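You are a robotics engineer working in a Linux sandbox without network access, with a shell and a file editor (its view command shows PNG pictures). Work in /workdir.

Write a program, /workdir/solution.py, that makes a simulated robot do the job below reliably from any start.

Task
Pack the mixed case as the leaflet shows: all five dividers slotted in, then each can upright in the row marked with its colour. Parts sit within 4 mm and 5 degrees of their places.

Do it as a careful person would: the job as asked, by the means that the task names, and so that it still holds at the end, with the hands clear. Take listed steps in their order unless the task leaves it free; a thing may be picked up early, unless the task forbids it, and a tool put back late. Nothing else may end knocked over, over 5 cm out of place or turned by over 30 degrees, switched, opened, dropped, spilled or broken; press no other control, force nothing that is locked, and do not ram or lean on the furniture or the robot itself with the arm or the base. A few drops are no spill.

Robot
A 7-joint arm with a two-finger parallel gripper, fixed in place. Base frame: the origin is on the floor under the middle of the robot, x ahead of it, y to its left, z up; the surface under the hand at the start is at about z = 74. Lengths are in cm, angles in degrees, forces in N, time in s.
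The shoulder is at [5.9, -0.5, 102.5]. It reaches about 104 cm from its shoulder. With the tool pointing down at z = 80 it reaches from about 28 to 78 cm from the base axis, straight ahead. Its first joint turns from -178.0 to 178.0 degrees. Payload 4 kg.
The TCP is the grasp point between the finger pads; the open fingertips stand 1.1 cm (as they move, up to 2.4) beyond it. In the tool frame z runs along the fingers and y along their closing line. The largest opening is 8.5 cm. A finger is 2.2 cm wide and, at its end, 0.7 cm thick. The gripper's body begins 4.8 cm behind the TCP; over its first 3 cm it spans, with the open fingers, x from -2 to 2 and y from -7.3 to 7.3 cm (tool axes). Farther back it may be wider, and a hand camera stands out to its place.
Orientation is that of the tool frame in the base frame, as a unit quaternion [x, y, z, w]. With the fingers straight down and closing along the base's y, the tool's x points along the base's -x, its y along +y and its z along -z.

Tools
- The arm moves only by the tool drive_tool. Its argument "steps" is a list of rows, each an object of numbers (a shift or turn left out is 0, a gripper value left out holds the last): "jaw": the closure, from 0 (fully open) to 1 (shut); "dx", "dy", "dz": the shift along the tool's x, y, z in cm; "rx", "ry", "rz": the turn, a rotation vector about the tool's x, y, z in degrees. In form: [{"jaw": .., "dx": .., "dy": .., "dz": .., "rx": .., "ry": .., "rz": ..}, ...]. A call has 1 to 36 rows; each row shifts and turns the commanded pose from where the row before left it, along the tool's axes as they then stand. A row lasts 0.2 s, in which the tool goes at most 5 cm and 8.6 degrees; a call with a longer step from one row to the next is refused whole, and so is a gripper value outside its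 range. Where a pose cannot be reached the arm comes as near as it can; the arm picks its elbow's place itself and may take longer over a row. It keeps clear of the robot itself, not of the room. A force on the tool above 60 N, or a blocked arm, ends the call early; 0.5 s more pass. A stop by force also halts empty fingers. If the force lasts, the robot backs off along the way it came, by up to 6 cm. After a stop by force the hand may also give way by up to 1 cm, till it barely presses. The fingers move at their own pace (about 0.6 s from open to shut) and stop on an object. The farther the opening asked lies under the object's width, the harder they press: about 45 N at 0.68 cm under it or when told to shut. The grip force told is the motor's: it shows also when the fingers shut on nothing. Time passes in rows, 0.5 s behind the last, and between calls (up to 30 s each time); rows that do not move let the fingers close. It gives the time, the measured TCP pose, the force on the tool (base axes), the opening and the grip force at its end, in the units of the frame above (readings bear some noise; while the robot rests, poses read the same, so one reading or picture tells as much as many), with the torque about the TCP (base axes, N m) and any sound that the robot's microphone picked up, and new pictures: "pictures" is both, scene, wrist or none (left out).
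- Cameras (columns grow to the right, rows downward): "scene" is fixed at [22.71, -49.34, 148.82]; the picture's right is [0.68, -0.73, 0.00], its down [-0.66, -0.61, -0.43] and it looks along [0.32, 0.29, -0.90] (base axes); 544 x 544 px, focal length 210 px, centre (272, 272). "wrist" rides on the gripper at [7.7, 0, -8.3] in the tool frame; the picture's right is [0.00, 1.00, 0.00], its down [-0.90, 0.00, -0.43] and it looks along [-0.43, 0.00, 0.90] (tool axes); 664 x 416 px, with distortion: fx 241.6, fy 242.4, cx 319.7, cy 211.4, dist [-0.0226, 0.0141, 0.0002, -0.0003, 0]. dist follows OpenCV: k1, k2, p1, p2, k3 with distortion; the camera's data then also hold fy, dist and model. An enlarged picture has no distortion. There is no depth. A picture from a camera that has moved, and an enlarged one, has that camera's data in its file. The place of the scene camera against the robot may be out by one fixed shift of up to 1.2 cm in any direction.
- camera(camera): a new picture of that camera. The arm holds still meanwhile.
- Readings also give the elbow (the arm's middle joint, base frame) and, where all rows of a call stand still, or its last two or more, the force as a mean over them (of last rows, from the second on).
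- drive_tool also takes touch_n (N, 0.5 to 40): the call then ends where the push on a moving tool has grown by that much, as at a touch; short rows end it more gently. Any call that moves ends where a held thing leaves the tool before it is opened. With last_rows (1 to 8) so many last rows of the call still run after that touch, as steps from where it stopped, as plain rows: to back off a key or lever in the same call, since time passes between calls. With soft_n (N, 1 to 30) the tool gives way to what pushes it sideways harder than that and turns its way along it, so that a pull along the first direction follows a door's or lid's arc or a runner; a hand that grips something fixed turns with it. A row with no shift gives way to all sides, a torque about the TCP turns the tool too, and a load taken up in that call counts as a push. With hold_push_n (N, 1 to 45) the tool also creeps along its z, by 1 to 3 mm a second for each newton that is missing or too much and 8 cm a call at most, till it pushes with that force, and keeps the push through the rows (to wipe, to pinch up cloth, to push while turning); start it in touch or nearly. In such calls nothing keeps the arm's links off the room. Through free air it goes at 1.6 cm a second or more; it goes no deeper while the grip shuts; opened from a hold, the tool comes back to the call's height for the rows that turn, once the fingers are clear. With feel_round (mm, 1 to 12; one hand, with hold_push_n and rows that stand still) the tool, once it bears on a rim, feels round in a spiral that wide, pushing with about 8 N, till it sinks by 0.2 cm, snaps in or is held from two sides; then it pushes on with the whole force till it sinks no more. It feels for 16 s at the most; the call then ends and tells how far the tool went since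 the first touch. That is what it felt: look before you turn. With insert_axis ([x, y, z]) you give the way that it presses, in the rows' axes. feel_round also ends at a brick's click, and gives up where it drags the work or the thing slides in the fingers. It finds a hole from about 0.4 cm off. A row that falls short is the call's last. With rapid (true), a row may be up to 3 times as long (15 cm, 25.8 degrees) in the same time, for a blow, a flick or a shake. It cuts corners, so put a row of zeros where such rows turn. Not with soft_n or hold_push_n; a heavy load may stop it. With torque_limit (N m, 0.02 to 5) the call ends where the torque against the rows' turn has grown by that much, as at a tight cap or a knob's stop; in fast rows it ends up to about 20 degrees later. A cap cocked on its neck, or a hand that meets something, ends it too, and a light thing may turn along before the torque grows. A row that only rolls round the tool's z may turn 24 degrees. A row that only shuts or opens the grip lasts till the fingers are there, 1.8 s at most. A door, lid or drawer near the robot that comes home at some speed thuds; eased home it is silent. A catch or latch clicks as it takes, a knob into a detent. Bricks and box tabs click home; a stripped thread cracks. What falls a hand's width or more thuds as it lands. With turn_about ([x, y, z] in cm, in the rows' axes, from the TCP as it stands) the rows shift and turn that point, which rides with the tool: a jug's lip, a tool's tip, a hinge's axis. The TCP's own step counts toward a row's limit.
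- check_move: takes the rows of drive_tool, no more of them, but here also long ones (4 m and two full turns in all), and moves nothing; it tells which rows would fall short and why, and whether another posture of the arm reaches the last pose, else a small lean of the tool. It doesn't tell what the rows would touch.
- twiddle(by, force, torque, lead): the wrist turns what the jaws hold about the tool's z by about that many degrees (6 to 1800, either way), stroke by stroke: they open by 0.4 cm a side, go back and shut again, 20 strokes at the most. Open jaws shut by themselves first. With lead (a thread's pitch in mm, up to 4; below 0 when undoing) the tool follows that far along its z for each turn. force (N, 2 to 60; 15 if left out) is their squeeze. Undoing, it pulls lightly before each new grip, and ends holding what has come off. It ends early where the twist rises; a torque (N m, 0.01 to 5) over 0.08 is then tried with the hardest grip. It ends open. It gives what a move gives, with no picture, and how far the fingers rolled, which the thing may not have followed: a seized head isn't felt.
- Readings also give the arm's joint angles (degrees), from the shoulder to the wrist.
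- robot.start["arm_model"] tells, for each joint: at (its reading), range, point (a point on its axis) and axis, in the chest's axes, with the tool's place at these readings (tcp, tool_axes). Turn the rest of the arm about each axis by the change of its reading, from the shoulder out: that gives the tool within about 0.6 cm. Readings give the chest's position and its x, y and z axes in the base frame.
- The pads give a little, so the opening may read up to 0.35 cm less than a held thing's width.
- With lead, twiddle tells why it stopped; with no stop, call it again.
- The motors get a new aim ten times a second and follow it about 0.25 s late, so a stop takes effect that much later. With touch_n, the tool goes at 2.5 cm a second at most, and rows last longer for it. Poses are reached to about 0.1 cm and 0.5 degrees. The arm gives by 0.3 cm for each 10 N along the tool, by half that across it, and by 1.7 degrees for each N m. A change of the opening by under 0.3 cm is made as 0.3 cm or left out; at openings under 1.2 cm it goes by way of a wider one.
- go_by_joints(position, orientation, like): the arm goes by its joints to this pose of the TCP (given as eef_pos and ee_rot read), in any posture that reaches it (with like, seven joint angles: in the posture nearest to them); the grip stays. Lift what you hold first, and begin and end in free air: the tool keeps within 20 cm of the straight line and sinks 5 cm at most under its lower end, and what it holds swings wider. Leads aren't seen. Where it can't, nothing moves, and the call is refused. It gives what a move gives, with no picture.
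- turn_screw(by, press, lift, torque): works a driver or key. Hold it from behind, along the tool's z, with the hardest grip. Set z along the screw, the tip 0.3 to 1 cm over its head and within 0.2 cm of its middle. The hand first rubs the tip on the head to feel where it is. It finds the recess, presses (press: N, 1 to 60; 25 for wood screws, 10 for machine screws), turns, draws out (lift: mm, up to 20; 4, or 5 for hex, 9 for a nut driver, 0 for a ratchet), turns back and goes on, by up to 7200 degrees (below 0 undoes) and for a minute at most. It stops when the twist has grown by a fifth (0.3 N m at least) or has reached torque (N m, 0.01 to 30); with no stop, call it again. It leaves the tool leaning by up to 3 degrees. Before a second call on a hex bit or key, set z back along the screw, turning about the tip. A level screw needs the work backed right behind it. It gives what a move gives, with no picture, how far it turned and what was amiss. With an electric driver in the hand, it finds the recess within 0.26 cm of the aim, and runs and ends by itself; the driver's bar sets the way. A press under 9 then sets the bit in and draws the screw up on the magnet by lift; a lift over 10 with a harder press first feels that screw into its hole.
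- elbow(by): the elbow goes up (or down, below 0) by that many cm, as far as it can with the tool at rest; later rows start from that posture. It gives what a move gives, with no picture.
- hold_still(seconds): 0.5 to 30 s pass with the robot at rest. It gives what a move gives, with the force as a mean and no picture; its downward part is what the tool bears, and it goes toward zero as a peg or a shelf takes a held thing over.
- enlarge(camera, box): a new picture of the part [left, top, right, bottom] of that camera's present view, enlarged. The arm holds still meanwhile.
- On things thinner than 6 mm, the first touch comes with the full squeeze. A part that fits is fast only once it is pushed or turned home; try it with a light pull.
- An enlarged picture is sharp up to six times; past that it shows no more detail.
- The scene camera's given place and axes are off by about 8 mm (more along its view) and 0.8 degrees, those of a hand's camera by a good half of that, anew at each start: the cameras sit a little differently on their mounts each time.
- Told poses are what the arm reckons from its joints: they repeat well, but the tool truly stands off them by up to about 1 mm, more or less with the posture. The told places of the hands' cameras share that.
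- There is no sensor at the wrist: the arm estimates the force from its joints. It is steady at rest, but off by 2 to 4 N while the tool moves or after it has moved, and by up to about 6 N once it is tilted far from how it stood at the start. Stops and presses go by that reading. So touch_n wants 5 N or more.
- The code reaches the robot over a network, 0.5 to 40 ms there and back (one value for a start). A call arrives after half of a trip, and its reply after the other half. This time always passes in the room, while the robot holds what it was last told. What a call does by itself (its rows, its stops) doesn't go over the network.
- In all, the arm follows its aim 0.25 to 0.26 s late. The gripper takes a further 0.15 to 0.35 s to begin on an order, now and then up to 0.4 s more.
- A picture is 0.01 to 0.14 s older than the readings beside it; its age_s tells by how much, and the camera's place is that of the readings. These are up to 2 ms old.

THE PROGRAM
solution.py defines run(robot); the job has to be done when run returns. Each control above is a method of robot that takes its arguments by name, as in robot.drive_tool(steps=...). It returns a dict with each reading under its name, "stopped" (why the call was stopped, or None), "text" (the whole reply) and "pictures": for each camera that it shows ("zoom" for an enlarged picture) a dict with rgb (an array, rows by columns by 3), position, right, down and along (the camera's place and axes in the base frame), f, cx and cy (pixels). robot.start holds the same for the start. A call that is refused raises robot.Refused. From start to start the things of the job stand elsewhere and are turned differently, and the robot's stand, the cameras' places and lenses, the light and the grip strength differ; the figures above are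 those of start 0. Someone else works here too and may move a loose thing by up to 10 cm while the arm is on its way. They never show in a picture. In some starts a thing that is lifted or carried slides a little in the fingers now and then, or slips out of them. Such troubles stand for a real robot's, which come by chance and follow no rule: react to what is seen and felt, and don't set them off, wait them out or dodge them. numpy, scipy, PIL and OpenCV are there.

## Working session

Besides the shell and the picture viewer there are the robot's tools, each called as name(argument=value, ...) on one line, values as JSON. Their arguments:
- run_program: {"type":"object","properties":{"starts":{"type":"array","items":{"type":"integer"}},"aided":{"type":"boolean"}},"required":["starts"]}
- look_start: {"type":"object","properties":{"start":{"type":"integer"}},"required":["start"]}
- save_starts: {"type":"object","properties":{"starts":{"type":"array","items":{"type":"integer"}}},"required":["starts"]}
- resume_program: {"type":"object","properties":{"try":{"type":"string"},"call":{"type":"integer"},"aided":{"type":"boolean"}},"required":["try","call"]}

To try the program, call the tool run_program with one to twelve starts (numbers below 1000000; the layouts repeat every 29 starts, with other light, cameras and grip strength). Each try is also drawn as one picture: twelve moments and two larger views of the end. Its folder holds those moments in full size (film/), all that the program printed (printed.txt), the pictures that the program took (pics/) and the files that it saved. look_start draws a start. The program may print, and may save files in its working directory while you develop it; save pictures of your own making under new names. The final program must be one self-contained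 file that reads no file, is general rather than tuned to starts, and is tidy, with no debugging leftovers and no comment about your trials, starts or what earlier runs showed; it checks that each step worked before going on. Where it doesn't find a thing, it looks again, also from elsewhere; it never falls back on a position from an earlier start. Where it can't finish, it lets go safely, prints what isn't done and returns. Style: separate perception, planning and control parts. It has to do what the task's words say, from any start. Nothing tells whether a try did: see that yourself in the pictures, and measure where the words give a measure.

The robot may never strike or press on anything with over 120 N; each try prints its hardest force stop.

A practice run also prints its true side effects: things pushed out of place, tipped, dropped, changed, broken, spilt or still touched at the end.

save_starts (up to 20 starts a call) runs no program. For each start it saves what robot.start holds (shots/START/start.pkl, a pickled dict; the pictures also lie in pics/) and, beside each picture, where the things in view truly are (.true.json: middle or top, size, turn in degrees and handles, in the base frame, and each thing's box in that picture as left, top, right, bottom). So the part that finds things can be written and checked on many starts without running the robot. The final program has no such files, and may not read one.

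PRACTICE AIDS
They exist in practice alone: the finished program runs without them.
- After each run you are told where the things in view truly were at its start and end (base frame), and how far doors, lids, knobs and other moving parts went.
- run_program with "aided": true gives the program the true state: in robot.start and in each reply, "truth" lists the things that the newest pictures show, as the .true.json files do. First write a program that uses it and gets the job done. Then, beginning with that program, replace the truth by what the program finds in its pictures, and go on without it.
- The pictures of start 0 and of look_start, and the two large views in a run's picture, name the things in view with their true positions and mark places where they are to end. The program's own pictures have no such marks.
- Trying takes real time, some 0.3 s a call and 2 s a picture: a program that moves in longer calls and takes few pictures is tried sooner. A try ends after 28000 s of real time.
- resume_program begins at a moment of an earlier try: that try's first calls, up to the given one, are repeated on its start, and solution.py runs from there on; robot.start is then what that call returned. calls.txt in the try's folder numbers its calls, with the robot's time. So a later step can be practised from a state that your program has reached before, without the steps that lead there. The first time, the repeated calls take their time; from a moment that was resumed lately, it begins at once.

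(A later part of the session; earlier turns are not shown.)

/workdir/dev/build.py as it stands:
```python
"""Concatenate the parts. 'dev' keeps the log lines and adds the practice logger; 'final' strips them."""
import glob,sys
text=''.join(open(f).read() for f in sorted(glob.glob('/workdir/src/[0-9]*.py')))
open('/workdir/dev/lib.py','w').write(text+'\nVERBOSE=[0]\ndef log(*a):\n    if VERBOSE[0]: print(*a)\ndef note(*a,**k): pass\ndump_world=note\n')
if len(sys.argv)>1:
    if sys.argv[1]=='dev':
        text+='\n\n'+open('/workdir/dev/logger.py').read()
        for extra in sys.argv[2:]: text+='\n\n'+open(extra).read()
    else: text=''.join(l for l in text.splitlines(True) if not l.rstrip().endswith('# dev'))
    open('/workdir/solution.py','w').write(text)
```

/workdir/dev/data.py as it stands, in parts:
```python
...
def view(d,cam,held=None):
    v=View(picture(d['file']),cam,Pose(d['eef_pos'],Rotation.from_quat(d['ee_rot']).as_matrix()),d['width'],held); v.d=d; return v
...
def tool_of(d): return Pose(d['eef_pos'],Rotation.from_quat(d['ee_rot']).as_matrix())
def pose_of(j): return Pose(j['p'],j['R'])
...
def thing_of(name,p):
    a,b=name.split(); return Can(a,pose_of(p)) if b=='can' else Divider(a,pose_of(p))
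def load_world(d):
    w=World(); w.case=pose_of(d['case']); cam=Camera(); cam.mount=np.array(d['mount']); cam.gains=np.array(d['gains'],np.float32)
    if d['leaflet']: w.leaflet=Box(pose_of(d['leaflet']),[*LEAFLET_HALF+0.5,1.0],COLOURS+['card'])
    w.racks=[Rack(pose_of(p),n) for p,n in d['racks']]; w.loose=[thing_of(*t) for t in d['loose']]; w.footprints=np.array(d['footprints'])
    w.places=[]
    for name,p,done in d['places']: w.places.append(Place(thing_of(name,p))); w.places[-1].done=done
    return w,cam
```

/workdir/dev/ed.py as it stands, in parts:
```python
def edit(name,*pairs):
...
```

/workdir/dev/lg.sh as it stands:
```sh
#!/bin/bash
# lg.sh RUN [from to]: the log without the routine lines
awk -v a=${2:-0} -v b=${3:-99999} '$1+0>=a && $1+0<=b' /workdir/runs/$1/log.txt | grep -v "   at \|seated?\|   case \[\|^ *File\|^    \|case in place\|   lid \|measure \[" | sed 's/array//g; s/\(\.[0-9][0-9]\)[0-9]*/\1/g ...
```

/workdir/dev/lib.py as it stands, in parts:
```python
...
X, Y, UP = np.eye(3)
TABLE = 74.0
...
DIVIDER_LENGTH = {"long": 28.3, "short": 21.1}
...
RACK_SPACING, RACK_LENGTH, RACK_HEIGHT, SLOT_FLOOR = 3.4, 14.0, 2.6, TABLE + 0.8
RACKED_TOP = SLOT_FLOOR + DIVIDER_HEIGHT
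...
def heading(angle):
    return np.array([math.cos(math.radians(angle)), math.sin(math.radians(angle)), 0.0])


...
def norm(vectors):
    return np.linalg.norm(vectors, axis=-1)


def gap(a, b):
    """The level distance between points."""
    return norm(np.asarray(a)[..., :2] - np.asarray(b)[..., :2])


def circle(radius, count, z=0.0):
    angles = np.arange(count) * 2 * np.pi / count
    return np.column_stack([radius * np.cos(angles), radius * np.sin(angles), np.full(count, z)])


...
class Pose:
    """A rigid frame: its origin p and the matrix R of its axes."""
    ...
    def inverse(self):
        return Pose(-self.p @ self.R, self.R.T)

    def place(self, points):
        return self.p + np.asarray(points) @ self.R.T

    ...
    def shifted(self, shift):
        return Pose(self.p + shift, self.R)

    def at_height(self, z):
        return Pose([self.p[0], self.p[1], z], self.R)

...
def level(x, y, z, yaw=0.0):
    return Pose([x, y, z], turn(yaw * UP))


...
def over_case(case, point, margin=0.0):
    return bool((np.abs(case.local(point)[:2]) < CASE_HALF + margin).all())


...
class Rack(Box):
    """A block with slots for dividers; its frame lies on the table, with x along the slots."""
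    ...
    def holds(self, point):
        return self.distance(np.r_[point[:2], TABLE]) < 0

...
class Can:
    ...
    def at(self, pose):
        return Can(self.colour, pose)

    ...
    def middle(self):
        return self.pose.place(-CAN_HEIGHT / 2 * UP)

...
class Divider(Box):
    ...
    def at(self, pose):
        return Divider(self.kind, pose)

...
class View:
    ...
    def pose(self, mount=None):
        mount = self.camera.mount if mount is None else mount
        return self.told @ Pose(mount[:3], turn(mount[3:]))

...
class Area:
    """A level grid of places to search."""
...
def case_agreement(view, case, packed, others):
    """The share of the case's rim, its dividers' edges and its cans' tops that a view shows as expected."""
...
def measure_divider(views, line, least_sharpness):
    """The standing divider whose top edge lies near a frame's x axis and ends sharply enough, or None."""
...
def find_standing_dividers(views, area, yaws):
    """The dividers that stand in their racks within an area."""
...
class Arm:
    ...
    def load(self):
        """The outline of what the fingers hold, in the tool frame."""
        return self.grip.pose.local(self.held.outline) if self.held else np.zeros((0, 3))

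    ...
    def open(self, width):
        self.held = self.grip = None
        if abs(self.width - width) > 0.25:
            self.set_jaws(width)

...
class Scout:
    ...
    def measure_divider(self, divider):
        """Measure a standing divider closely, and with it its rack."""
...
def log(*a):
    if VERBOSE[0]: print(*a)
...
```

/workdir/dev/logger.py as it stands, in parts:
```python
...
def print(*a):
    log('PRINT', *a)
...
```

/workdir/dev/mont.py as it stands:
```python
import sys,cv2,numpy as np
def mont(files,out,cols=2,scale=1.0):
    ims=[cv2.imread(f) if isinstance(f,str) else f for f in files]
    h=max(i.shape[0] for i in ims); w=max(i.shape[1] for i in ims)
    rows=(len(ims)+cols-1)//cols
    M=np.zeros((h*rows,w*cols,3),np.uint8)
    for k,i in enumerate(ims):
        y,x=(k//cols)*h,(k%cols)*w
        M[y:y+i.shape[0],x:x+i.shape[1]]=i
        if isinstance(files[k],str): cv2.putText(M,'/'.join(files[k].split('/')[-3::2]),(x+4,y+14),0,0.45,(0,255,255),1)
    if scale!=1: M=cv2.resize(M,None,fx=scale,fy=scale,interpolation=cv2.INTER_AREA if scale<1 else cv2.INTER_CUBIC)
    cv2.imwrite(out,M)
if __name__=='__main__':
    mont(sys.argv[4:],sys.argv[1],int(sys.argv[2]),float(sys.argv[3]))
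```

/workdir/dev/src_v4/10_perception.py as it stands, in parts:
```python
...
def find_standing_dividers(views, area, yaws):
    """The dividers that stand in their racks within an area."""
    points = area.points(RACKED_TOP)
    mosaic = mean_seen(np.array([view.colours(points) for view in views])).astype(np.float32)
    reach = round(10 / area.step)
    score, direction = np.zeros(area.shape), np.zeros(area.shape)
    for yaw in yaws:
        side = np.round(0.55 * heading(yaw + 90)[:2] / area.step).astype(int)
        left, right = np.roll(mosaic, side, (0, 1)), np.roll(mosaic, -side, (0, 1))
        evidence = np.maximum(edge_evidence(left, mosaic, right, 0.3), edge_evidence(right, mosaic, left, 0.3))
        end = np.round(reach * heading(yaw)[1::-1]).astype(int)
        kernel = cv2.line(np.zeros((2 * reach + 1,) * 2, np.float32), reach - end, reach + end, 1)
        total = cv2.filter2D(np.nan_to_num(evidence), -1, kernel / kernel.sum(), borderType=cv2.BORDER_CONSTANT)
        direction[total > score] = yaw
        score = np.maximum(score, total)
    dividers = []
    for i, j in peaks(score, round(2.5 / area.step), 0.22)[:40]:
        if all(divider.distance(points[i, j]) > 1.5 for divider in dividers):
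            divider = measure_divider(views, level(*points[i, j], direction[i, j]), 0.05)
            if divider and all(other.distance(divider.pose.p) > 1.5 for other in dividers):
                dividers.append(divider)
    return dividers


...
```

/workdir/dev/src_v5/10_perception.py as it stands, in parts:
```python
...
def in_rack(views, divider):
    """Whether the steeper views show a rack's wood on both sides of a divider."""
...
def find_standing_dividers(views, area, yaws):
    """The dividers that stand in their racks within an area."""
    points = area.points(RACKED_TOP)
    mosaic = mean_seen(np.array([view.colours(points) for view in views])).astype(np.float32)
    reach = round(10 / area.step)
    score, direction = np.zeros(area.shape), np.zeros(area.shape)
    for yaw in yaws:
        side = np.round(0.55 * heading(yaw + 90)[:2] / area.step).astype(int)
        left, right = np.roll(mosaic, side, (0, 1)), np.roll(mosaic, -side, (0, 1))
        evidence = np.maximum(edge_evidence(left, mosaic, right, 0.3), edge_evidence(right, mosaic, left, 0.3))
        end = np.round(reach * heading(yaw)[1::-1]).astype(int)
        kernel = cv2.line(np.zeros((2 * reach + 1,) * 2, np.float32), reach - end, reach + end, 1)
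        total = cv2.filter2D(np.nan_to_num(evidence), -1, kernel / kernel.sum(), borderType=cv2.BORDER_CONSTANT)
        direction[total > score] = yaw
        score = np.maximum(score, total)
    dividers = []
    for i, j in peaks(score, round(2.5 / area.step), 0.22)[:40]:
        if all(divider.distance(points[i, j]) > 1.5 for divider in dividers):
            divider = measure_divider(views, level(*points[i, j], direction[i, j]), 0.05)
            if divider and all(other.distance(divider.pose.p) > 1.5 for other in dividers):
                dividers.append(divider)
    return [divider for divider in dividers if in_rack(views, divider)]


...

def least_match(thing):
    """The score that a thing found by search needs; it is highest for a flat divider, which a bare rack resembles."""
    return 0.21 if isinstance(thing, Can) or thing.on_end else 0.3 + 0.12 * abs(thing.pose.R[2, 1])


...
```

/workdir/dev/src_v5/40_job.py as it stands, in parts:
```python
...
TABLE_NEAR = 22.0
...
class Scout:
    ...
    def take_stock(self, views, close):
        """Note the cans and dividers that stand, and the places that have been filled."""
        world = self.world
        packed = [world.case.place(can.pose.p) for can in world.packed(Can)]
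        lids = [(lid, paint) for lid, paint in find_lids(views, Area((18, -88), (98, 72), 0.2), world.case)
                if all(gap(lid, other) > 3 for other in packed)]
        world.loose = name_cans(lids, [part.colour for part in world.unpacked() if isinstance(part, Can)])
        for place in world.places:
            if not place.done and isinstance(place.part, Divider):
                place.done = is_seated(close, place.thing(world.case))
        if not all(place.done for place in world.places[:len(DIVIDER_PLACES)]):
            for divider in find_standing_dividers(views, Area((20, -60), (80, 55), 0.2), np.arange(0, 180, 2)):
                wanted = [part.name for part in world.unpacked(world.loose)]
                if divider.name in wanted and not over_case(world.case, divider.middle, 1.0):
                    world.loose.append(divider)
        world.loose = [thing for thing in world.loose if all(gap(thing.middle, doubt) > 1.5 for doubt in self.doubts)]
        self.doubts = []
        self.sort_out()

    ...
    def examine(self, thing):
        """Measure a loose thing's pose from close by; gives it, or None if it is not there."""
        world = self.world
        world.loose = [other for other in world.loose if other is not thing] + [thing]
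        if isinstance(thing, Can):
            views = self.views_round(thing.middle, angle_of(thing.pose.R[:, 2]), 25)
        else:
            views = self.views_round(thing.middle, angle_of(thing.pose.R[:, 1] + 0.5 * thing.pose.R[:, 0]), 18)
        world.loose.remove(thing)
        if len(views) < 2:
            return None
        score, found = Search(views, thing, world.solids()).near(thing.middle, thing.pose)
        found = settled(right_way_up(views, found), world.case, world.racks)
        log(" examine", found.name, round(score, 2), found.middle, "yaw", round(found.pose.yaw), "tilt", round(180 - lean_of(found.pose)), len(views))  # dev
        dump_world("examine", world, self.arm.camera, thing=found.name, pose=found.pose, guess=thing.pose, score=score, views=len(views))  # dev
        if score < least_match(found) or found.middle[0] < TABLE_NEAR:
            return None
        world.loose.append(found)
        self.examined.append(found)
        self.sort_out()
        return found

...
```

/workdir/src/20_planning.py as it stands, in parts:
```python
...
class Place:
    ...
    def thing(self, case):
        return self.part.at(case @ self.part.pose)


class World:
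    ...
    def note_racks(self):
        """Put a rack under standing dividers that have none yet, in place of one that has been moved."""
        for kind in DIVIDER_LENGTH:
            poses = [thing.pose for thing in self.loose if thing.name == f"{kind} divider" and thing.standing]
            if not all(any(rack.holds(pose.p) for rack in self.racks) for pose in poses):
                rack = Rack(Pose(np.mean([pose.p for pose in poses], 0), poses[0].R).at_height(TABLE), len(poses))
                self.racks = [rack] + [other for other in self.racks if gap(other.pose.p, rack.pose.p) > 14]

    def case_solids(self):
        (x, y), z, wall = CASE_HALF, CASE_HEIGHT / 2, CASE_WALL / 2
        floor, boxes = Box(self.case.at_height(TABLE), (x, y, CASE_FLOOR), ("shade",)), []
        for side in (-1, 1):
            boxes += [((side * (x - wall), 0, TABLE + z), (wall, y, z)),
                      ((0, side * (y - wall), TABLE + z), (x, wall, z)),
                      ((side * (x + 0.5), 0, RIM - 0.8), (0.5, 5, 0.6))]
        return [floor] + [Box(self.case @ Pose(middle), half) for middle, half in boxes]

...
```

```bash
cd /workdir/dev; cat ../runs/024_start88/printed.txt | tail -20; grep -n -v "   at " ../runs/024_start88/log.txt | sed -n '30,120p' | cut -c1-240
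```

```text
43: 26   seated? [0. 0.] 0.09
44: 26   seated? [0. 0.] -0.11
45: 26  search short divider [(np.float64(0.13), array([ 45.57, -25.85,  80.  ])), (np.float64(0.03), array([ 51.59, -51.62,  84.54])), (np.float64(0.03), array([ 34.92, -50.65,  86.14])), (np.float64(0.01), array([51.29, 12.59, 83.77])), (
50: 34   ends [0.27, 0.11]
51: 34  examine short divider 0.24 [ 45.6  -25.93  79.77] yaw -1 tilt 2 4
60: 50  search short divider [(np.float64(0.11), array([ 45.58, -25.82,  79.84])), (np.float64(0.03), array([ 51.62, -51.97,  84.82])), (np.float64(0.02), array([ 33.97, -64.33,  75.42])), (np.float64(0.01), array([51.51, 11.5 , 81.48])), (
66: 59   ends [0.25, 0.12]
67: 59  examine short divider 0.25 [ 45.53 -25.87  79.83] yaw 179 tilt 2 4
68: 59 survey [50.18 -6.22] 7.86 [ 0.67 -0.26  0.45 -0.21  0.54 -0.15] [81.42 -3.5  86.86] [0, 0, 0, 0, 0] strays [] missing ['short divider']
69: 59 FILL long divider [ 0.  -3.6]
72: 63  pick carry long divider [49.05 12.82 78.3 ] grip [0.   0.   2.94] 0.3 2.0 False 0.0 tool (array([ 0., -0.,  0.]), -13.665888034295868) -> [50.68 -9.78 77.9 ] [0. 0. 1.] (array([ 0., -0.,  0.]), 7.855070134941085)
76: 68    grip 0.29
79: 71   case in place 0.41
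84: 75  SEAT -0.01
89: 83   case [50.08 -6.31] 7.95 found [ 68. 228.] of [ 80. 228.] lids 0
90: 83   seated? [1.   0.94] 0.02
91: 83   seated? [1. 1.] 0.01
92: 83 FILL long divider [0.  3.6]
95: 87  pick carry long divider [49.77 16.16 78.3 ] grip [0.   0.   2.94] 0.3 2.0 False 0.0 tool (array([ 0., -0.,  0.]), -13.52457102910363) -> [49.59 -2.74 77.9 ] [0. 0. 1.] (array([ 0., -0.,  0.]), 7.949155812883352)
99: 93    grip 0.29
102: 96   case in place 0.39
107:100  SEAT -0.01
112:108   case [49.97 -6.37] 8.17 found [ 68. 194.] of [ 80. 228.] lids 0
113:108   seated? [1. 1.] -0.0
114:108   seated? [0.92 0.94] -0.06
115:108 FILL short divider [0. 0.]
118:112  pick carry short divider [ 45.6  -22.53  78.3 ] grip [0.   0.   2.94] 0.3 2.0 False 0.0 tool (array([ 0., -0.,  0.]), -0.8575254156619252) -> [49.97 -6.37 77.9 ] [0. 0. 1.] (array([ 0., -0.,  0.]), -81.8273239727995)
122:117    grip 0.29
125:120   case in place 0.44
130:124  SEAT 0.62
135:132   case [50.09 -6.4 ] 8.26 found [ 70. 228.] of [ 80. 228.] lids 0
136:132   seated? [1. 1.] 0.07
137:132   seated? [0.97 1.  ] -0.04
138:132 FILL short divider [-7.2  0. ]
141:136  pick carry short divider [ 45.5  -29.33  78.3 ] grip [-7.2   0.    2.94] 0.3 2.0 False 2.16 tool (array([ 0., -0.,  0.]), -0.9379010308893498) -> [42.97 -7.44 77.9 ] [0. 0. 1.] (array([ 0., -0.,  0.]), -81.73906522768179)
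145:141    grip 0.29
148:144   case in place 0.15
153:148 PRINT Looking again: the short divider does not go in.
157:151  PROBE 0 1.84 -0.02
159:152  PROBE 0.13 1.69 0.09
161:153  PROBE -0.13 1.76 -0.03
163:154  PROBE 0.26 1.24 0.17
165:155  PROBE -0.26 1.73 -0.16
167:156  PROBE 0.39 1.21 0.29
169:157  PROBE -0.39 1.82 -0.31
171:158  PROBE 0.52 1.23 0.37
173:159  PROBE -0.52 1.86 -0.4
175:160  PROBE 0.65 0.84 0.62
177:161  PROBE -0.65 1.25 -0.67
179:162  PROBE 0.78 0.79 0.69
181:163  PROBE -0.78 1.24 -0.62
183:164  PROBE 0.06 0.78 -0.05
185:165  PROBE -0.06 0.81 -0.07
187:166  PROBE 0.2 0.79 0.28
189:167  PROBE -0.2 0.81 -0.2
191:168  PROBE 0.32 0.79 0.32
193:169  PROBE -0.32 0.79 -0.31
195:170  PROBE 0.46 0.78 0.45
197:171  PROBE -0.46 0.81 -0.36
199:172  PROBE 0.58 0.79 0.49
201:173  PROBE -0.58 1.21 -0.61
203:174  PROBE 0.72 0.79 0.68
205:175  PROBE -0.72 1.25 -0.72
207:176  PROBE 0 0.8 -0.0
210:178  SEAT 2.09
221:198   case [50.36 -5.12] 4.65 found [ 98. 138.] of [154. 227.] lids 0
227:208   case [50.26 -5.07] 5.02 found [212. 713.] of [329. 770.] lids 0
228:208   seated? [0. 0.] 0.05
229:208   seated? [0.   0.03] 0.18
230:208   seated? [0. 0.] -0.23
231:208   seated? [0. 0.] 0.3
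232:208   seated? [0.   0.03] 0.11
233:208   seated? [0. 0.] -0.04
234:208   seated? [0.05 0.  ] -0.13
235:208   seated? [0. 0.] -0.07
236:208   seated? [0. 0.] 0.01
237:208   seated? [0.03 0.  ] -0.14
238:208  search short divider [(np.float64(0.18), array([ 47.43, -28.4 ,  76.4 ])), (np.float64(0.03), array([34.87, 37.67, 88.31])), (np.float64(0.03), array([ 51.57, -51.87,  84.7 ])), (np.float64(0.03), array([ 34.19, -51.78,  86.02])), 
243:216   ends [0.22, 0.07]
244:216  examine short divider 0.26 [ 45.92 -27.84  78.27] yaw 6 tilt 135 4
253:232  search short divider [(np.float64(0.16), array([ 47.62, -28.56,  75.8 ])), (np.float64(0.03), array([ 70.78, -49.06,  86.88])), (np.float64(0.02), array([40.01, 42.5 , 85.94])), (np.float64(0.02), array([54.91, 44.62, 86.3 ])), (np
259:241   ends [0.19, 0.09]
260:241  examine short divider 0.23 [ 47.25 -28.36  77.42] yaw 6 tilt 64 4
261:241 survey [50.26 -5.07] 5.02 [ 0.67 -0.26  0.45 -0.21  0.54 -0.15] [81.42 -3.5  86.86] [1, 1, 1, 0, 0] strays [] missing ['short divider']
262:241 FILL short divider [-7.2  0. ]
265:245  pick carry short divider [ 44.64 -31.15  78.3 ] grip [-7.2   0.    2.94] 0.3 2.0 False 2.16 tool (array([ 0., -0.,  0.]), 5.316939036395986) -> [43.09 -5.7  77.9 ] [0. 0. 1.] (array([ 0., -0.,  0.]), 95.02357538109364)
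270:250 PRINT Looking again: the short divider is not where it was seen.
279:267   case [50.27 -5.17] 4.93 found [ 75. 206.] of [154. 227.] lids 0
280:267   case [50.27 -5.17] 4.93 found [ 75. 206.] of [154. 227.] lids 0
281:267   case [45.89 -5.55] 5.0 found [  4. 178.] of [171. 230.] lids 0
282:267   case [56.78 -4.61] 4.93 found [ 13. 164.] of [135. 232.] lids 0
```

View /workdir/runs/024_start88/film.png

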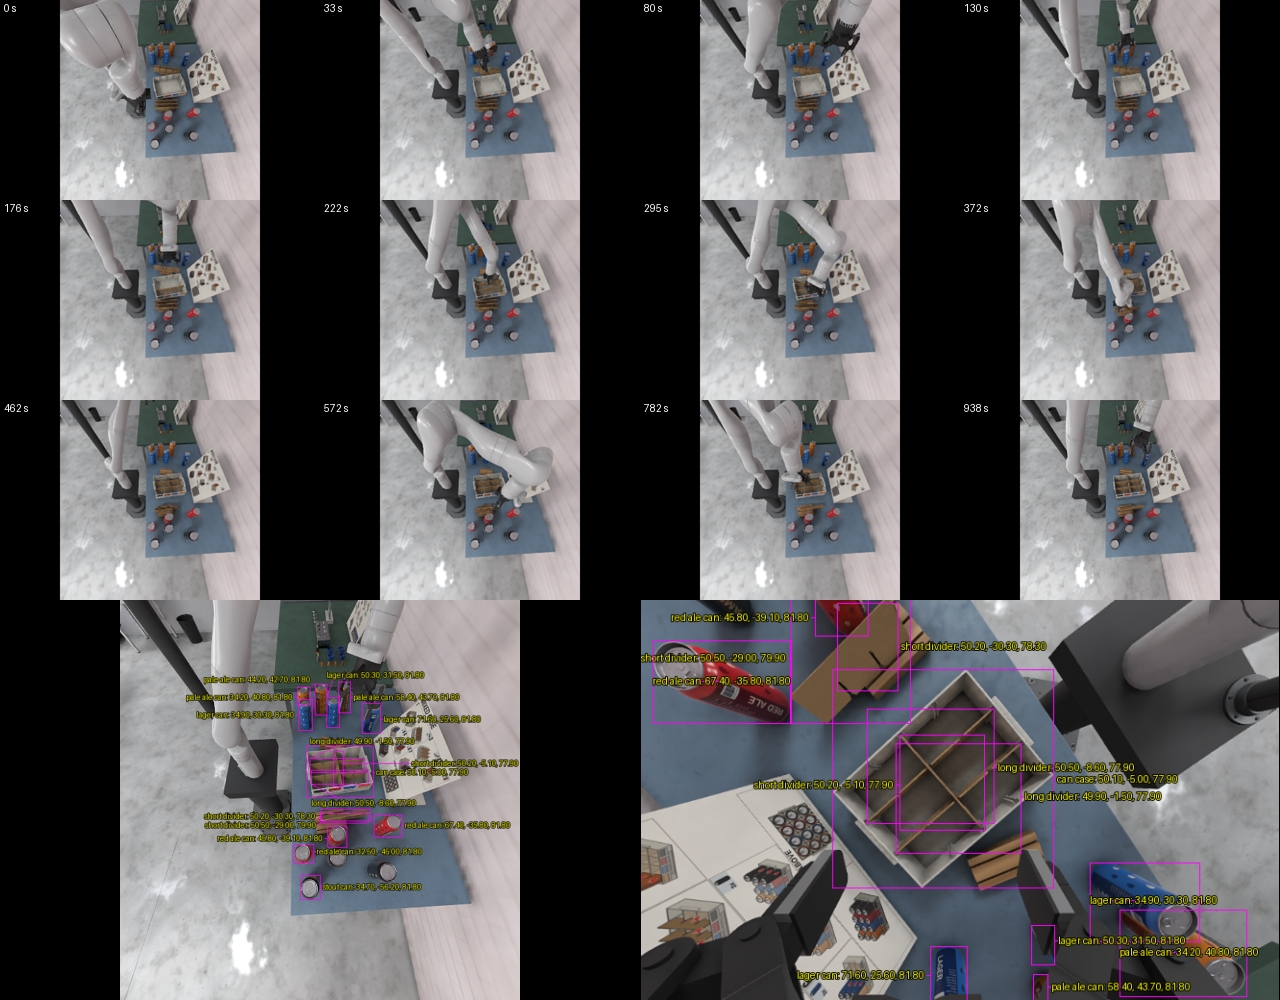

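```bash
cd /workdir/dev; cat data.py | head -50; cat > t62.py <<'EOF'
from data import *
import lib
D=load('024_start88'); d=[d for d in D if d.get('note')=='survey'][0]; w,cam=load_world(d)
P=[p for p in D if 'file' in p and ('sweep' in p['by'] or 'view_case' in p['by'])][:12]
V=[view(p,cam) for p in P]
lib.STAT=[]
orig=lib.in_rack; lib.in_rack=lambda v,d:(print('in_rack',d.middle.round(1),orig(v,d)),True)[1]
out=lib.find_standing_dividers(V,Area((20,-60),(80,55),0.2),np.arange(0,180,2))
print([(o.name,o.middle.round(1)) for o in out])
for line,share,sharp,diff in lib.STAT:
    if -35<line.p[1]<-18: print(line.p.round(1),round(line.yaw,1),round(share,2),round(sharp,3),round(diff,2))
print([(r.pose.p,r.count) for r in w.racks])
EOF
python3 t62.py
```

```text
import sys,glob,json,pickle,os,cv2,numpy as np,subprocess,time,warnings
subprocess.run([sys.executable,'/workdir/dev/build.py'])
sys.path.insert(0,'/workdir/dev')
from lib import *
from mont import mont
np.set_printoptions(suppress=True,precision=2,linewidth=200)
RUNS=[f'/workdir/runs/008_start{s}' for s in (1,5,8,11,14,16)]+['/workdir/runs/009_start3']+[f'/workdir/runs/010_start{s}' for s in (2,4,6,7,9,10,12,13)]
def picture(f):
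    c=json.load(open(f[:-4]+'.json')); c['rgb']=cv2.imread(f)[...,::-1].copy(); return c
def shots(run):
    D=json.load(open(run+'/data.json')); F=sorted(glob.glob(run+'/pics/*wrist.png'))[1:]
    if '008' in run: D=[dict(d,eef_pos=d['eef'],ee_rot=d['rot']) for d in D if 'eef' in d]
    else: D=[dict(d,tag=d['tag'][4:]) for d in D if d['tag'].startswith('pic:')]
    assert len(D)==len(F),(run,len(D),len(F))
    for d,f in zip(D,F): d['file']=f
    return D
def view(d,cam,held=None):
    v=View(picture(d['file']),cam,Pose(d['eef_pos'],Rotation.from_quat(d['ee_rot']).as_matrix()),d['width'],held); v.d=d; return v
def truth(d,name): return [t for t in d['truth'] if name in t['name']]
def bgr(im): return np.clip(np.nan_to_num(im),0,255).astype(np.uint8)[...,::-1].copy()
def dots(im,v,P,col=(0,255,0)):
    for q in v.project(np.asarray(P)): cv2.circle(im,(int(q[0]*16),int(q[1]*16)),16,col,-1,cv2.LINE_AA,4)
    return im
def cam_of(run):
    c=Camera(); c.mount,c.gains,case=pickle.load(open(run+'/cal.pkl','rb')); return c,level(*case)
def load(run):
    run=run if run.startswith('/') else '/workdir/runs/'+run
    D=json.load(open(run+'/data.json')); F=sorted(glob.glob(run+'/pics/*wrist.png'),key=lambda f:int(os.path.basename(f).split('_')[0]))
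    for d in D:
        if 'pic' in d and d['pic']<len(F): d['file']=F[d['pic']]
    return D
def pic_at(D,n): return [d for d in D if d['n']==n and 'file' in d][0]
def tool_of(d): return Pose(d['eef_pos'],Rotation.from_quat(d['ee_rot']).as_matrix())
def pose_of(j): return Pose(j['p'],j['R'])
import re
def cam_new(run):
    """Camera of a run of the real program, from its log."""
    run=run if run.startswith('/') else '/workdir/runs/'+run
    D=load(run); l=[l for l in open(run+'/log.txt') if ' survey ' in l][0]
    m=re.match(r'\s*(\d+) survey \[(.*?)\] (\S+) \[(.*?)\]',l); cam=Camera(); cam.mount=np.array(m[4].split(),float)
    case=level(*map(float,m[2].split()),0,float(m[3])); n=int(m[1])
    balance_white([view(d,cam) for d in D if 'file' in d and d['n']<=n][-5:],case)
    return D,cam,case
def thing_of(name,p):
    a,b=name.split(); return Can(a,pose_of(p)) if b=='can' else Divider(a,pose_of(p))
def load_world(d):
    w=World(); w.case=pose_of(d['case']); cam=Camera(); cam.mount=np.array(d['mount']); cam.gains=np.array(d['gains'],np.float32)
    if d['leaflet']: w.leaflet=Box(pose_of(d['leaflet']),[*LEAFLET_HALF+0.5,1.0],COLOURS+['card'])
    w.racks=[Rack(pose_of(p),n) for p,n in d['racks']]; w.loose=[thing_of(*t) for t in d['loose']]; w.footprints=np.array(d['footprints'])
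    w.places=[]
in_rack [ 45.8 -25.9  78.3] False
in_rack [ 45.9 -22.5  78.3] True
in_rack [ 45.6 -29.3  78.3] True
in_rack [49.9 16.1 78.3] True
in_rack [49.2 12.8 78.3] True
[('short divider', array([ 45.8, -25.9,  78.3])), ('short divider', array([ 45.9, -22.5,  78.3])), ('short divider', array([ 45.6, -29.3,  78.3])), ('long divider', array([49.9, 16.1, 78.3])), ('long divider', array([49.2, 12.8, 78.3]))]
[ 46.  -25.9  81.8] -0.9 0.99 0.213 1.07
[ 46.  -22.5  81.8] -0.8 1.0 0.238 1.1
[ 45.8 -29.3  81.8] -1.0 1.0 0.363 1.22
[ 45.2 -31.5  81.8] 70.6 0.04 0.08 0.65
[ 49.6 -32.4  81.8] 81.1 0.06 0.095 0.45
[(array([ 45.73, -25.94,  74.  ]), 2), (array([49.51, 14.46, 74.  ]), 2)]
```

```bash
cd /workdir/dev; W=200 ./lg.sh 024_start88 132 152; grep -h "pick.*divider" ../runs/0[12]*/log.txt | grep -v "grip \[ *-\?0\. " | cut -c1-130 | awk '{print $2,$3,$4,$5}' | sort | uniq -c | head; grep -E "pick.*divider.*grip \[ *-?(7.2|4\.|2\.) " ../runs/02[0134]*/log.txt | cut -c1-200
```

```text
132 FILL short divider [-7.2 0. ]
136 pick carry short divider [ 45.5 -29.33 78.3 ] grip [-7.2 0. 2.94] 0.3 2.0 False 2.16 tool (([ 0., -0., 0.]), -0.93) -> [42.97 -7.44 77.9 ] [0. 0. 1.] (([ 0., -0., 0.]), -81.73)
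141 grip 0.29
148 PRINT Looking again: the short divider does not go in.
151 PROBE 0 1.84 -0.02
152 PROBE 0.13 1.69 0.09
      8 pick carry long divider
     11 pick carry short divider
      1 pick long divider [37.78
      1 pick long divider [37.94
      1 pick long divider [38.4
      1 pick long divider [38.94
      1 pick long divider [40.4
      1 pick long divider [40.45
      1 pick long divider [41.18
      1 pick long divider [42.02
../runs/020_start46/log.txt: 55  pick long divider [40.4  16.94 78.3 ] grip [-2.    0.    2.94] 0.3 2.0 False 0.6 tool (array([ 0., -0.,  0.]), 0.14849011001699353) -> [37.31 -6.21 77.9 ] [0. 0. 1.] (
../runs/021_start30/log.txt:327  pick long divider [49.11 15.95 78.3 ] grip [-2.    0.    2.94] 0.3 2.0 False 0.6 tool (array([ 0., -0.,  0.]), -13.906332021664653) -> [50.48 -9.93 77.9 ] [0. 0. 1.] (
../runs/021_start30/log.txt:375  pick long divider [49.12 15.72 78.3 ] grip [-2.    0.    2.94] 0.3 2.0 False 0.6 tool (array([ 0., -0.,  0.]), -14.04865570533098) -> [ 50.6  -10.98  77.9 ] [0. 0. 1.]
../runs/021_start31/log.txt: 55  pick long divider [57.11 13.15 78.3 ] grip [-4.    0.    2.94] 0.3 2.0 False 1.2 tool (array([ 0., -0.,  0.]), 5.341299491155146) -> [ 43.99 -11.91  77.9 ] [0. 0. 1.] 
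../runs/021_start41/log.txt: 55  pick long divider [50.6  21.84 78.3 ] grip [-4.    0.    2.94] 0.3 2.0 False 1.2 tool (array([ 0., -0.,  0.]), 0.1698197567010169) -> [42.51 -1.26 77.9 ] [0. 0. 1.] (a
../runs/021_start48/log.txt: 70  pick long divider [40.45 16.8  78.3 ] grip [-2.    0.    2.94] 0.3 2.0 False 0.6 tool (array([ 0., -0.,  0.]), -0.04458920843481451) -> [36.26 -6.15 77.9 ] [0. 0. 1.] 
../runs/021_start48/log.txt:144  pick short divider [ 43.86 -34.07  78.3 ] grip [7.2  0.   2.94] 0.3 2.0 False 2.16 tool (array([ 0., -0.,  0.]), 2.600051796824978) -> [40.12  0.79 77.9 ] [0. 0. 1.] (
../runs/023_start70/log.txt: 55  pick carry long divider [50.5  22.04 78.3 ] grip [-4.    0.    2.94] 0.3 2.0 False 1.2 tool (array([ 0., -0.,  0.]), -0.12243368468018545) -> [42.49 -1.06 77.9 ] [0. 0
../runs/023_start75/log.txt: 55  pick carry long divider [40.6 16.5 78.3] grip [-2.    0.    2.94] 0.3 2.0 False 0.6 tool (array([ 0., -0.,  0.]), -0.06435004443656567) -> [37.5  -6.73 77.9 ] [0. 0. 1
../runs/023_start77/log.txt: 55  pick carry long divider [40.55 17.13 78.3 ] grip [-2.    0.    2.94] 0.3 2.0 False 0.6 tool (array([ 0., -0.,  0.]), -0.04871901319772576) -> [36.45 -5.88 77.9 ] [0. 0
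../runs/023_start77/log.txt:129  pick carry short divider [ 44.   -33.51  78.3 ] grip [7.2  0.   2.94] 0.3 2.0 False 2.16 tool (array([ 0., -0.,  0.]), 2.41069198639736) -> [40.22  1.42 77.9 ] [0. 0. 
../runs/024_start88/log.txt:136  pick carry short divider [ 45.5  -29.33  78.3 ] grip [-7.2   0.    2.94] 0.3 2.0 False 2.16 tool (array([ 0., -0.,  0.]), -0.9379010308893498) -> [42.97 -7.44 77.9 ] [
../runs/024_start88/log.txt:245  pick carry short divider [ 44.64 -31.15  78.3 ] grip [-7.2   0.    2.94] 0.3 2.0 False 2.16 tool (array([ 0., -0.,  0.]), 5.316939036395986) -> [43.09 -5.7  77.9 ] [0.
../runs/024_start89/log.txt: 55  pick carry long divider [57.09 13.07 78.3 ] grip [-4.    0.    2.94] 0.3 2.0 False 1.2 tool (array([ 0., -0.,  0.]), 5.005822921783286) -> [ 43.9  -12.01  77.9 ] [0. 0
../runs/024_start89/log.txt:127  pick carry short divider [ 45.1  -39.91  78.3 ] grip [-2.    0.    3.74] 0.3 2.0 False 1.4 tool (array([ 0., -0.,  0.]), -1.5693784449387351) -> [47.54 -5.05 77.9 ] [0
```

```bash
cd /workdir/dev; rm -f /tmp/m.png; python3 - <<'EOF'
from data import *
D=load('024_start88')
P=[p for p in D if 'file' in p and 133<=p['n']<=146]
for p in P:
    print(p['n'],p['by'][:60],[(t['name'],t['centre'],t.get('tilt')) for t in p['truth'] if 'short' in t['name']])
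cv2.imwrite('/tmp/m.png',np.vstack([cv2.imread(p['file']) for p in P[-2:]]))
EOF
```

```text
134 ['look', 'views_from', 'opposite_views', 'measure_divider', 'fill', 'step', 'work'] [('short divider', [50.1, -6.4, 77.9], 0), ('short divider', [45.4, -25.9, 78.3], 0), ('short divider', [45.4, -29.3, 78.3], 0)]
136 ['look', 'views_from', 'opposite_views', 'measure_divider', 'fill', 'step', 'work'] [('short divider', [50.1, -6.4, 77.9], 0), ('short divider', [45.4, -25.9, 78.3], 0), ('short divider', [45.4, -29.3, 78.3], 0)]
144 ['look', 'check_case', 'pack', 'fill', 'step', 'work', 'run'] [('short divider', [50.2, -5.1, 77.9], 0), ('short divider', [46.9, -22.1, 78.3], 0), ('short divider', [42.8, -7.3, 89.0], 0)]
```

```bash
cd /workdir/dev; cat > t63.py <<'EOF'
"""measure_divider on the slanting views of examinations."""
from data import *
import lib
for r in sorted(glob.glob('/workdir/runs/02[124]_*')):
    D=load(r)
    for d in D:
        if d.get('note')=='examine' and 'div' in d['thing']:
            f=thing_of(d['thing'],d['pose'])
            if abs(f.pose.R[2,0])>0.15 or abs(f.pose.R[2,2])<0.6: continue
            w,cam=load_world(d); P=[p for p in D if 'file' in p and p['n']<=d['n']][-d['views']:]
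            V=[view(p,cam) for p in P]; lib.STAT=[]
            top=f.pose.place(np.sign(f.pose.R[2,2])*3.5*UP)
            m=lib.measure_divider(V,level(*top[:2],RACKED_TOP,f.pose.yaw),0.05)
            tr=min([t for p in P for t in p['truth'] if 'div' in t['name']],key=lambda t:norm(f.middle-t['centre']))
            print(os.path.basename(r),d['n'],f.middle.round(1),'up %.2f'%f.pose.R[2,2],'score %.2f'%d['score'],'| true',tr['centre'],tr['tilt'],'|',m and (m.kind,m.middle.round(1)),np.round(lib.STAT[0][1:3],2))
EOF
python3 t63.py
```

```text
022_start58 157 [42.5  6.6 79.4] up 0.72 score 0.65 | true [42.5, 6.6, 79.4] 44 | ('long', array([42.7,  4.2, 78.3])) [0.85 0.57]
022_start59 103 [50.3 10.2 77.1] up 0.87 score 0.49 | true [50.2, 10.3, 77.1] 28 | ('short', array([53.5, 12.2, 78.3])) [0.9  0.09]
022_start60 224 [50.   6.  77.5] up 1.00 score 0.53 | true [50.0, 6.1, 77.5] 0 | ('short', array([50.8,  6.4, 78.3])) [0.89 0.15]
022_start61 97 [41.7 -1.6 77.8] up 0.89 score 0.51 | true [41.8, -1.5, 77.6] 26 | ('long', array([41.5, -2.5, 78.3])) [0.84 0.1 ]
022_start64 440 [51.7 20.8 78.7] up 0.92 score 0.21 | true [45.4, -14.1, 77.9] 0 | None [0.51 0.08]
022_start64 515 [51.5 20.3 78.5] up -0.92 score 0.21 | true [45.4, -14.1, 77.9] 0 | None [0.41 0.04]
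022_start64 593 [51.3 18.6 78.5] up 0.64 score 0.23 | true [45.4, -14.1, 77.9] 0 | None [0.48 0.06]
022_start64 647 [51.2 18.6 78.6] up 0.65 score 0.22 | true [45.4, -14.1, 77.9] 0 | None [0.49 0.  ]
022_start64 691 [51.1 20.2 77.7] up 0.62 score 0.21 | true [45.4, -14.1, 77.9] 0 | None [0. 0.]
022_start64 699 [58.9 29.1 78.6] up -0.99 score 0.14 | true [45.4, -14.1, 77.9] 0 | None [0.01 0.18]
022_start65 212 [ 43.3 -19.8  79.7] up 0.77 score 0.48 | true [43.1, -19.9, 79.6] 40 | None [0.38 0.15]
022_start66 73 [49.5 14.9 79.8] up 0.86 score 0.49 | true [49.5, 15.0, 79.8] 29 | ('long', array([49.6, 12.8, 78.3])) [0.81 0.08]
022_start66 139 [49.  15.3 79.6] up 0.75 score 0.61 | true [49.1, 15.4, 79.6] 40 | ('long', array([49.4, 13. , 78.3])) [0.79 0.17]
022_start66 236 [46.4  4.4 85.2] up 1.00 score 0.64 | true [46.5, 4.5, 85.3] 0 | None [0. 0.]
022_start67 162 [46.9 10.9 79.3] up 0.73 score 0.62 | true [46.8, 11.0, 79.3] 42 | ('long', array([46.9,  8.7, 78.3])) [0.83 0.48]
022_start67 252 [ 50.3 -12.6  81.7] up 1.00 score 0.47 | true [50.3, -12.5, 81.3] 0 | ('short', array([ 50.3, -13.5,  78.3])) [0.9  0.07]
024_start88 34 [ 45.6 -25.9  79.8] up 1.00 score 0.24 | true [45.4, -25.9, 78.3] 0 | ('short', array([ 45.5, -25.9,  78.3])) [1.  0.3]
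024_start88 59 [ 45.5 -25.9  79.8] up 1.00 score 0.25 | true [45.4, -25.9, 78.3] 0 | ('short', array([ 45.5, -25.9,  78.3])) [1.   0.26]
024_start88 216 [ 45.9 -27.8  78.3] up -0.70 score 0.26 | true [45.8, -29.5, 80.3] 0 | ('short', array([ 44.6, -31.3,  78.3])) [0.95 0.27]
024_start88 318 [ 46.  -30.1  80.2] up 0.98 score 0.35 | true [45.9, -30.1, 80.3] 11 | ('long', array([ 45.9, -30.9,  78.3])) [0.99 0.14]
024_start88 336 [ 50.7 -29.   80.1] up 0.84 score 0.36 | true [50.5, -29.0, 79.9] 31 | ('short', array([ 50.7, -31.4,  78.3])) [0.8  0.16]
```

```bash
cd /workdir/dev; grep -h "case in place" ../runs/02[0134]*/log.txt | awk '{print $NF}' | sort -n | head -30 | tr '\n' ' '; grep -h "case in place" ../runs/02[0134]*/log.txt | wc -l
cat > tmp_e.py <<'EOF'
from ed import edit
edit('10_perception.py',
('''    return [divider for divider in dividers if in_rack(views, divider)]
''','''    return dividers
'''),
('''def least_match(thing):''','''def as_racked(views, divider):
    """A divider that was found about upright, measured as standing in a rack; None if it does not."""
    if abs(divider.pose.R[2, 2]) < 0.99:
        return None
    found = measure_divider(views, level(*divider.middle[:2], RACKED_TOP, divider.pose.yaw), 0.2)
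    return found if found and found.kind == divider.kind and gap(found.middle, divider.middle) < 0.5 else None


def least_match(thing):'''))
edit('20_planning.py',
(('''        for kind in DIVIDER_LENGTH:
            poses = [thing.pose''','''    def case_solids'''),
'''        poses = [thing.pose for thing in self.loose if isinstance(thing, Divider) and thing.standing]
        for pose in poses:
            group = [other.p for other in poses if gap(other.p, pose.p) < 2.4 * RACK_SPACING]
            if not any(rack.holds(pose.p) and rack.count >= len(group) for rack in self.racks):
                rack = Rack(Pose(np.mean(group, 0), pose.R).at_height(TABLE), len(group))
                self.racks = [rack] + [other for other in self.racks if gap(other.pose.p, rack.pose.p) > 14]

'''))
edit('40_job.py',
('''                if divider.name in wanted and not over_case(world.case, divider.middle, 1.0):
                    world.loose.append(divider)
''','''                expected = not world.racks or any(rack.holds(divider.middle) for rack in world.racks)
                if divider.name in wanted and not over_case(world.case, divider.middle, 1.0):
                    world.loose += [divider] * (expected or in_rack(views, divider))
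'''),
('''        if score < least_match(found) or found.middle[0] < TABLE_NEAR:
            return None
''','''        if score < least_match(found):
            found = isinstance(found, Divider) and as_racked(views, found)
        if not found or found.middle[0] < TABLE_NEAR:
            return None
'''))
EOF
python3 tmp_e.py; cd ..; python3 dev/build.py; sed -n '/def take_stock/,/def sort_out/p' src/40_job.py
```

```text
-0.06 -0.04 0.05 0.15 0.18 0.19 0.19 0.21 0.21 0.22 0.22 0.22 0.24 0.24 0.25 0.25 0.25 0.25 0.25 0.25 0.25 0.25 0.25 0.25 0.25 0.25 0.25 0.26 0.26 0.26 579
    def take_stock(self, views, close):
        """Note the cans and dividers that stand, and the places that have been filled."""
        world = self.world
        packed = [world.case.place(can.pose.p) for can in world.packed(Can)]
        lids = [(lid, paint) for lid, paint in find_lids(views, Area((18, -88), (98, 72), 0.2), world.case)
                if all(gap(lid, other) > 3 for other in packed)]
        world.loose = name_cans(lids, [part.colour for part in world.unpacked() if isinstance(part, Can)])
        for place in world.places:
            if not place.done and isinstance(place.part, Divider):
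                place.done = is_seated(close, place.thing(world.case))
        if not all(place.done for place in world.places[:len(DIVIDER_PLACES)]):
            for divider in find_standing_dividers(views, Area((20, -60), (80, 55), 0.2), np.arange(0, 180, 2)):
                wanted = [part.name for part in world.unpacked(world.loose)]
                expected = not world.racks or any(rack.holds(divider.middle) for rack in world.racks)
                if divider.name in wanted and not over_case(world.case, divider.middle, 1.0):
                    world.loose += [divider] * (expected or in_rack(views, divider))
        world.loose = [thing for thing in world.loose if all(gap(thing.middle, doubt) > 1.5 for doubt in self.doubts)]
        self.doubts = []
        self.sort_out()

    def sort_out(self):
```

```bash
cd /workdir/dev; grep -l case_agreement t*.py; cat t47.py | head -40; sed -n 50,70p data.py
```

```text
t13.py
t14.py
"""Search.near on recorded examinations."""
from data import *
from t44 import NAME
for run in sorted(sum([glob.glob('/workdir/runs/'+a) for a in sys.argv[2:]],[])):
    D=load(run); seen=set()
    for i,d in enumerate(D):
        if d.get('note')!='examine' or 'case' not in d or sys.argv[1] not in d['thing']: continue
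        w,cam=load_world(d); E=[e for e in D[:i] if 'file' in e][-d['views']:]
        guess=thing_of(d['thing'],d['guess']); key=(d['thing'],str((guess.middle/3).round()))
        if key in seen: continue
        seen.add(key)
        a,b=guess.name.split(); name=guess.name if b=='divider' else NAME[a]+' can'
        V=[view(e,cam) for e in E]
        s,f=Search(V,guess,w.solids()).near(guess.middle,guess.pose)
        T=[t for t in E[-1]['truth'] if t['name']==name]; t=min(T,key=lambda t:norm(f.middle-t['centre']),default=None)
        e=norm(f.middle-t['centre']) if t else 99
        print('%s %.2f (was %.2f) err %.2f'%('T' if e<2.5 else 'F',s,d['score'],e),run[14:],d['n'],guess.name,f.middle.round(1),'tilt',round(180-lean_of(f.pose)),t and t['tilt'],flush=True)
    w.places=[]
    for name,p,done in d['places']: w.places.append(Place(thing_of(name,p))); w.places[-1].done=done
    return w,cam
```

```bash
cd /workdir/dev; cat > t64.py <<'EOF'
"""case_in_place on recorded hovers: margins over the mean and the best of the shifted poses, true and displaced."""
from data import *
N=[];S=[]
rng=np.random.default_rng(0)
for r in sorted(glob.glob('/workdir/runs/02[34]_*')):
    D=load(r); w=None; k=0
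    lab=[l for l in open(r+'/log.txt') if ' labels ' in l]
    w,cam=load_world([d for d in D if d.get('note')=='survey'][0]); parts=[]
    for i,d in enumerate(D):
        if d.get('note')=='hover_case':
            p=[e for e in D[i:] if 'file' in e][0]; case=pose_of(d['pose'])
            put=[e for e in D[i:] if e.get('note')=='put']
            if not put: break
            th=thing_of(put[0]['thing'],put[0]['pose']); tool=tool_of(p)
            held=th.at(th.pose.at_height(th.pose.p[2]+ (tool.p[2]-(th.pose.p[2]+(2.94 if isinstance(th,Divider) else -3.1)))))
            v=view(p,cam,held.pose.place(held.outline))
            tc=[t for t in p['truth'] if 'case' in t['name']]; err=gap(tc[0]['centre'],case.p) if tc else 0
            def m(c):
                a=case_agreement(v,c,parts,[]); b=[case_agreement(v,c.shifted(s),parts,[]) for s in circle(1.5,6)]
                return round(a-np.mean(b),2),round(a-max(b),2)
            if err>0.7: print('DISPLACED',r[14:],p['n'],round(err,1),m(case))
            else:
                N.append((*m(case),r[14:],p['n'])); S.append(m(case.shifted(1.3*heading(rng.uniform(0,360)))))
            parts.append(th.at(case.inverse()@th.pose))
print(len(N),sorted(N)[:5],sorted(N,key=lambda e:e[1])[:10]); S=np.array(S)
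print('shifted 1.3: caught by mean',(S[:,0]<=0.14).mean(),'by either',[((S[:,0]<=0.14)|(S[:,1]<t)).mean() for t in (-0.1,-0.05,0)])
EOF
python3 t64.py | sed 's/np.float64//g'
```

```text
DISPLACED 024_start88 144 1.4 ((0.15), (0.05))
342 [((0.19), (0.04), '024_start74', 137), ((0.19), (0.09), '024_start87', 256), ((0.21), (0.17), '024_start89', 135), ((0.22), (0.07), '024_start90', 137), ((0.23), (0.19), '024_start87', 340)] [((0.3), (-0.02), '023_start69', 63), ((0.3), (-0.02), '023_start73', 62), ((0.41), (-0.02), '023_start73', 86), ((0.3), (0.0), '023_start69', 38), ((0.37), (0.0), '023_start69', 87), ((0.3), (0.0), '023_start71', 38), ((0.29), (0.0), '023_start71', 63), ((0.34), (0.0), '023_start71', 87), ((0.3), (0.0), '023_start73', 38), ((0.3), (0.0), '024_start90', 39)]
shifted 1.3: caught by mean 0.9532163742690059 by either [(0.9649122807017544), (0.9707602339181286), (0.97953216374269)]
```

```bash
cd /workdir/dev; cat hook_drop.py; ls hook*; cat hook_black.py | head -20; grep -l "no longer\|not where" ../runs/0[12]*/printed.txt | tr '\n' ' '
```

```text
# ---- forced drops (practice only) ----
import random as _random
CAP[:] = [1500, 2100]
_S = {}
def _frames():
    f = _sys._getframe(); out = {}
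    while f: out.setdefault(f.f_code.co_name, f); f = f.f_back
    return out
def _drop(spy, name, k):
    if not _S:
        seed = int(abs(spy.start['eef_pos'][0] * 100 + spy.start['eef_pos'][1] * 7700)) + SEED
        _S.update(r=_random.Random(seed), seen=None, count=0); _S['mode'] = MODE or _S['r'].choice(['div', 'can']); log('MODE', _S['mode'])
    F = _frames()
    if _S['mode'] == 'div' and 'read_labels' in F: raise SystemError('dividers done')
    if 'fill' in F and sum(p.done for p in F['fill'].f_locals['world'].places) >= 5 + CANS: raise SystemError('cans done')
    if name != 'drive_tool' or 'carry' not in F or 'pack' not in F or _S['seen'] is F['carry']: return
    _S['seen'] = F['carry']; arm = F['carry'].f_locals['arm']; r = _S['r']
    if isinstance(arm.held, Can) != (_S['mode'] == 'can') or r.random() > CHANCE or _S['count'] >= MOST: return
    _S['count'] += 1
    rows = [dict(x) for x in k['steps']]; n = min(int(len(rows) * r.random() ** POWER), len(rows) - 1)
    rows = rows[:n + 3]; rows[n]['jaw'] = 1 - (arm.width + 1.0) / 8.5
    reply = spy.r.drive_tool(steps=rows); spy.r.hold_still(seconds=0.5)
    log('DROP', arm.held.name, 'row', n, 'of', len(k['steps']), reply['eef_pos'])
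    return dict(steps=[{'jaw': 1.0}])
HOOKS.append(_drop)
hook_black.py
hook_drop.py
# ---- practice only: black cans first ----
_add = World.add_cells
def _add_reversed(self, labels):
    _add(self, labels); self.places[5:] = self.places[:4:-1]
World.add_cells = _add_reversed
../runs/011_start2/printed.txt ../runs/012_start1/printed.txt ../runs/012_start2/printed.txt ../runs/012_start3/printed.txt ../runs/012_start5/printed.txt ../runs/015_start6/printed.txt ../runs/015_start7/printed.txt ../runs/019_start1/printed.txt ../runs/019_start10/printed.txt ../runs/019_start12/printed.txt ../runs/019_start14/printed.txt ../runs/019_start2/printed.txt 
```

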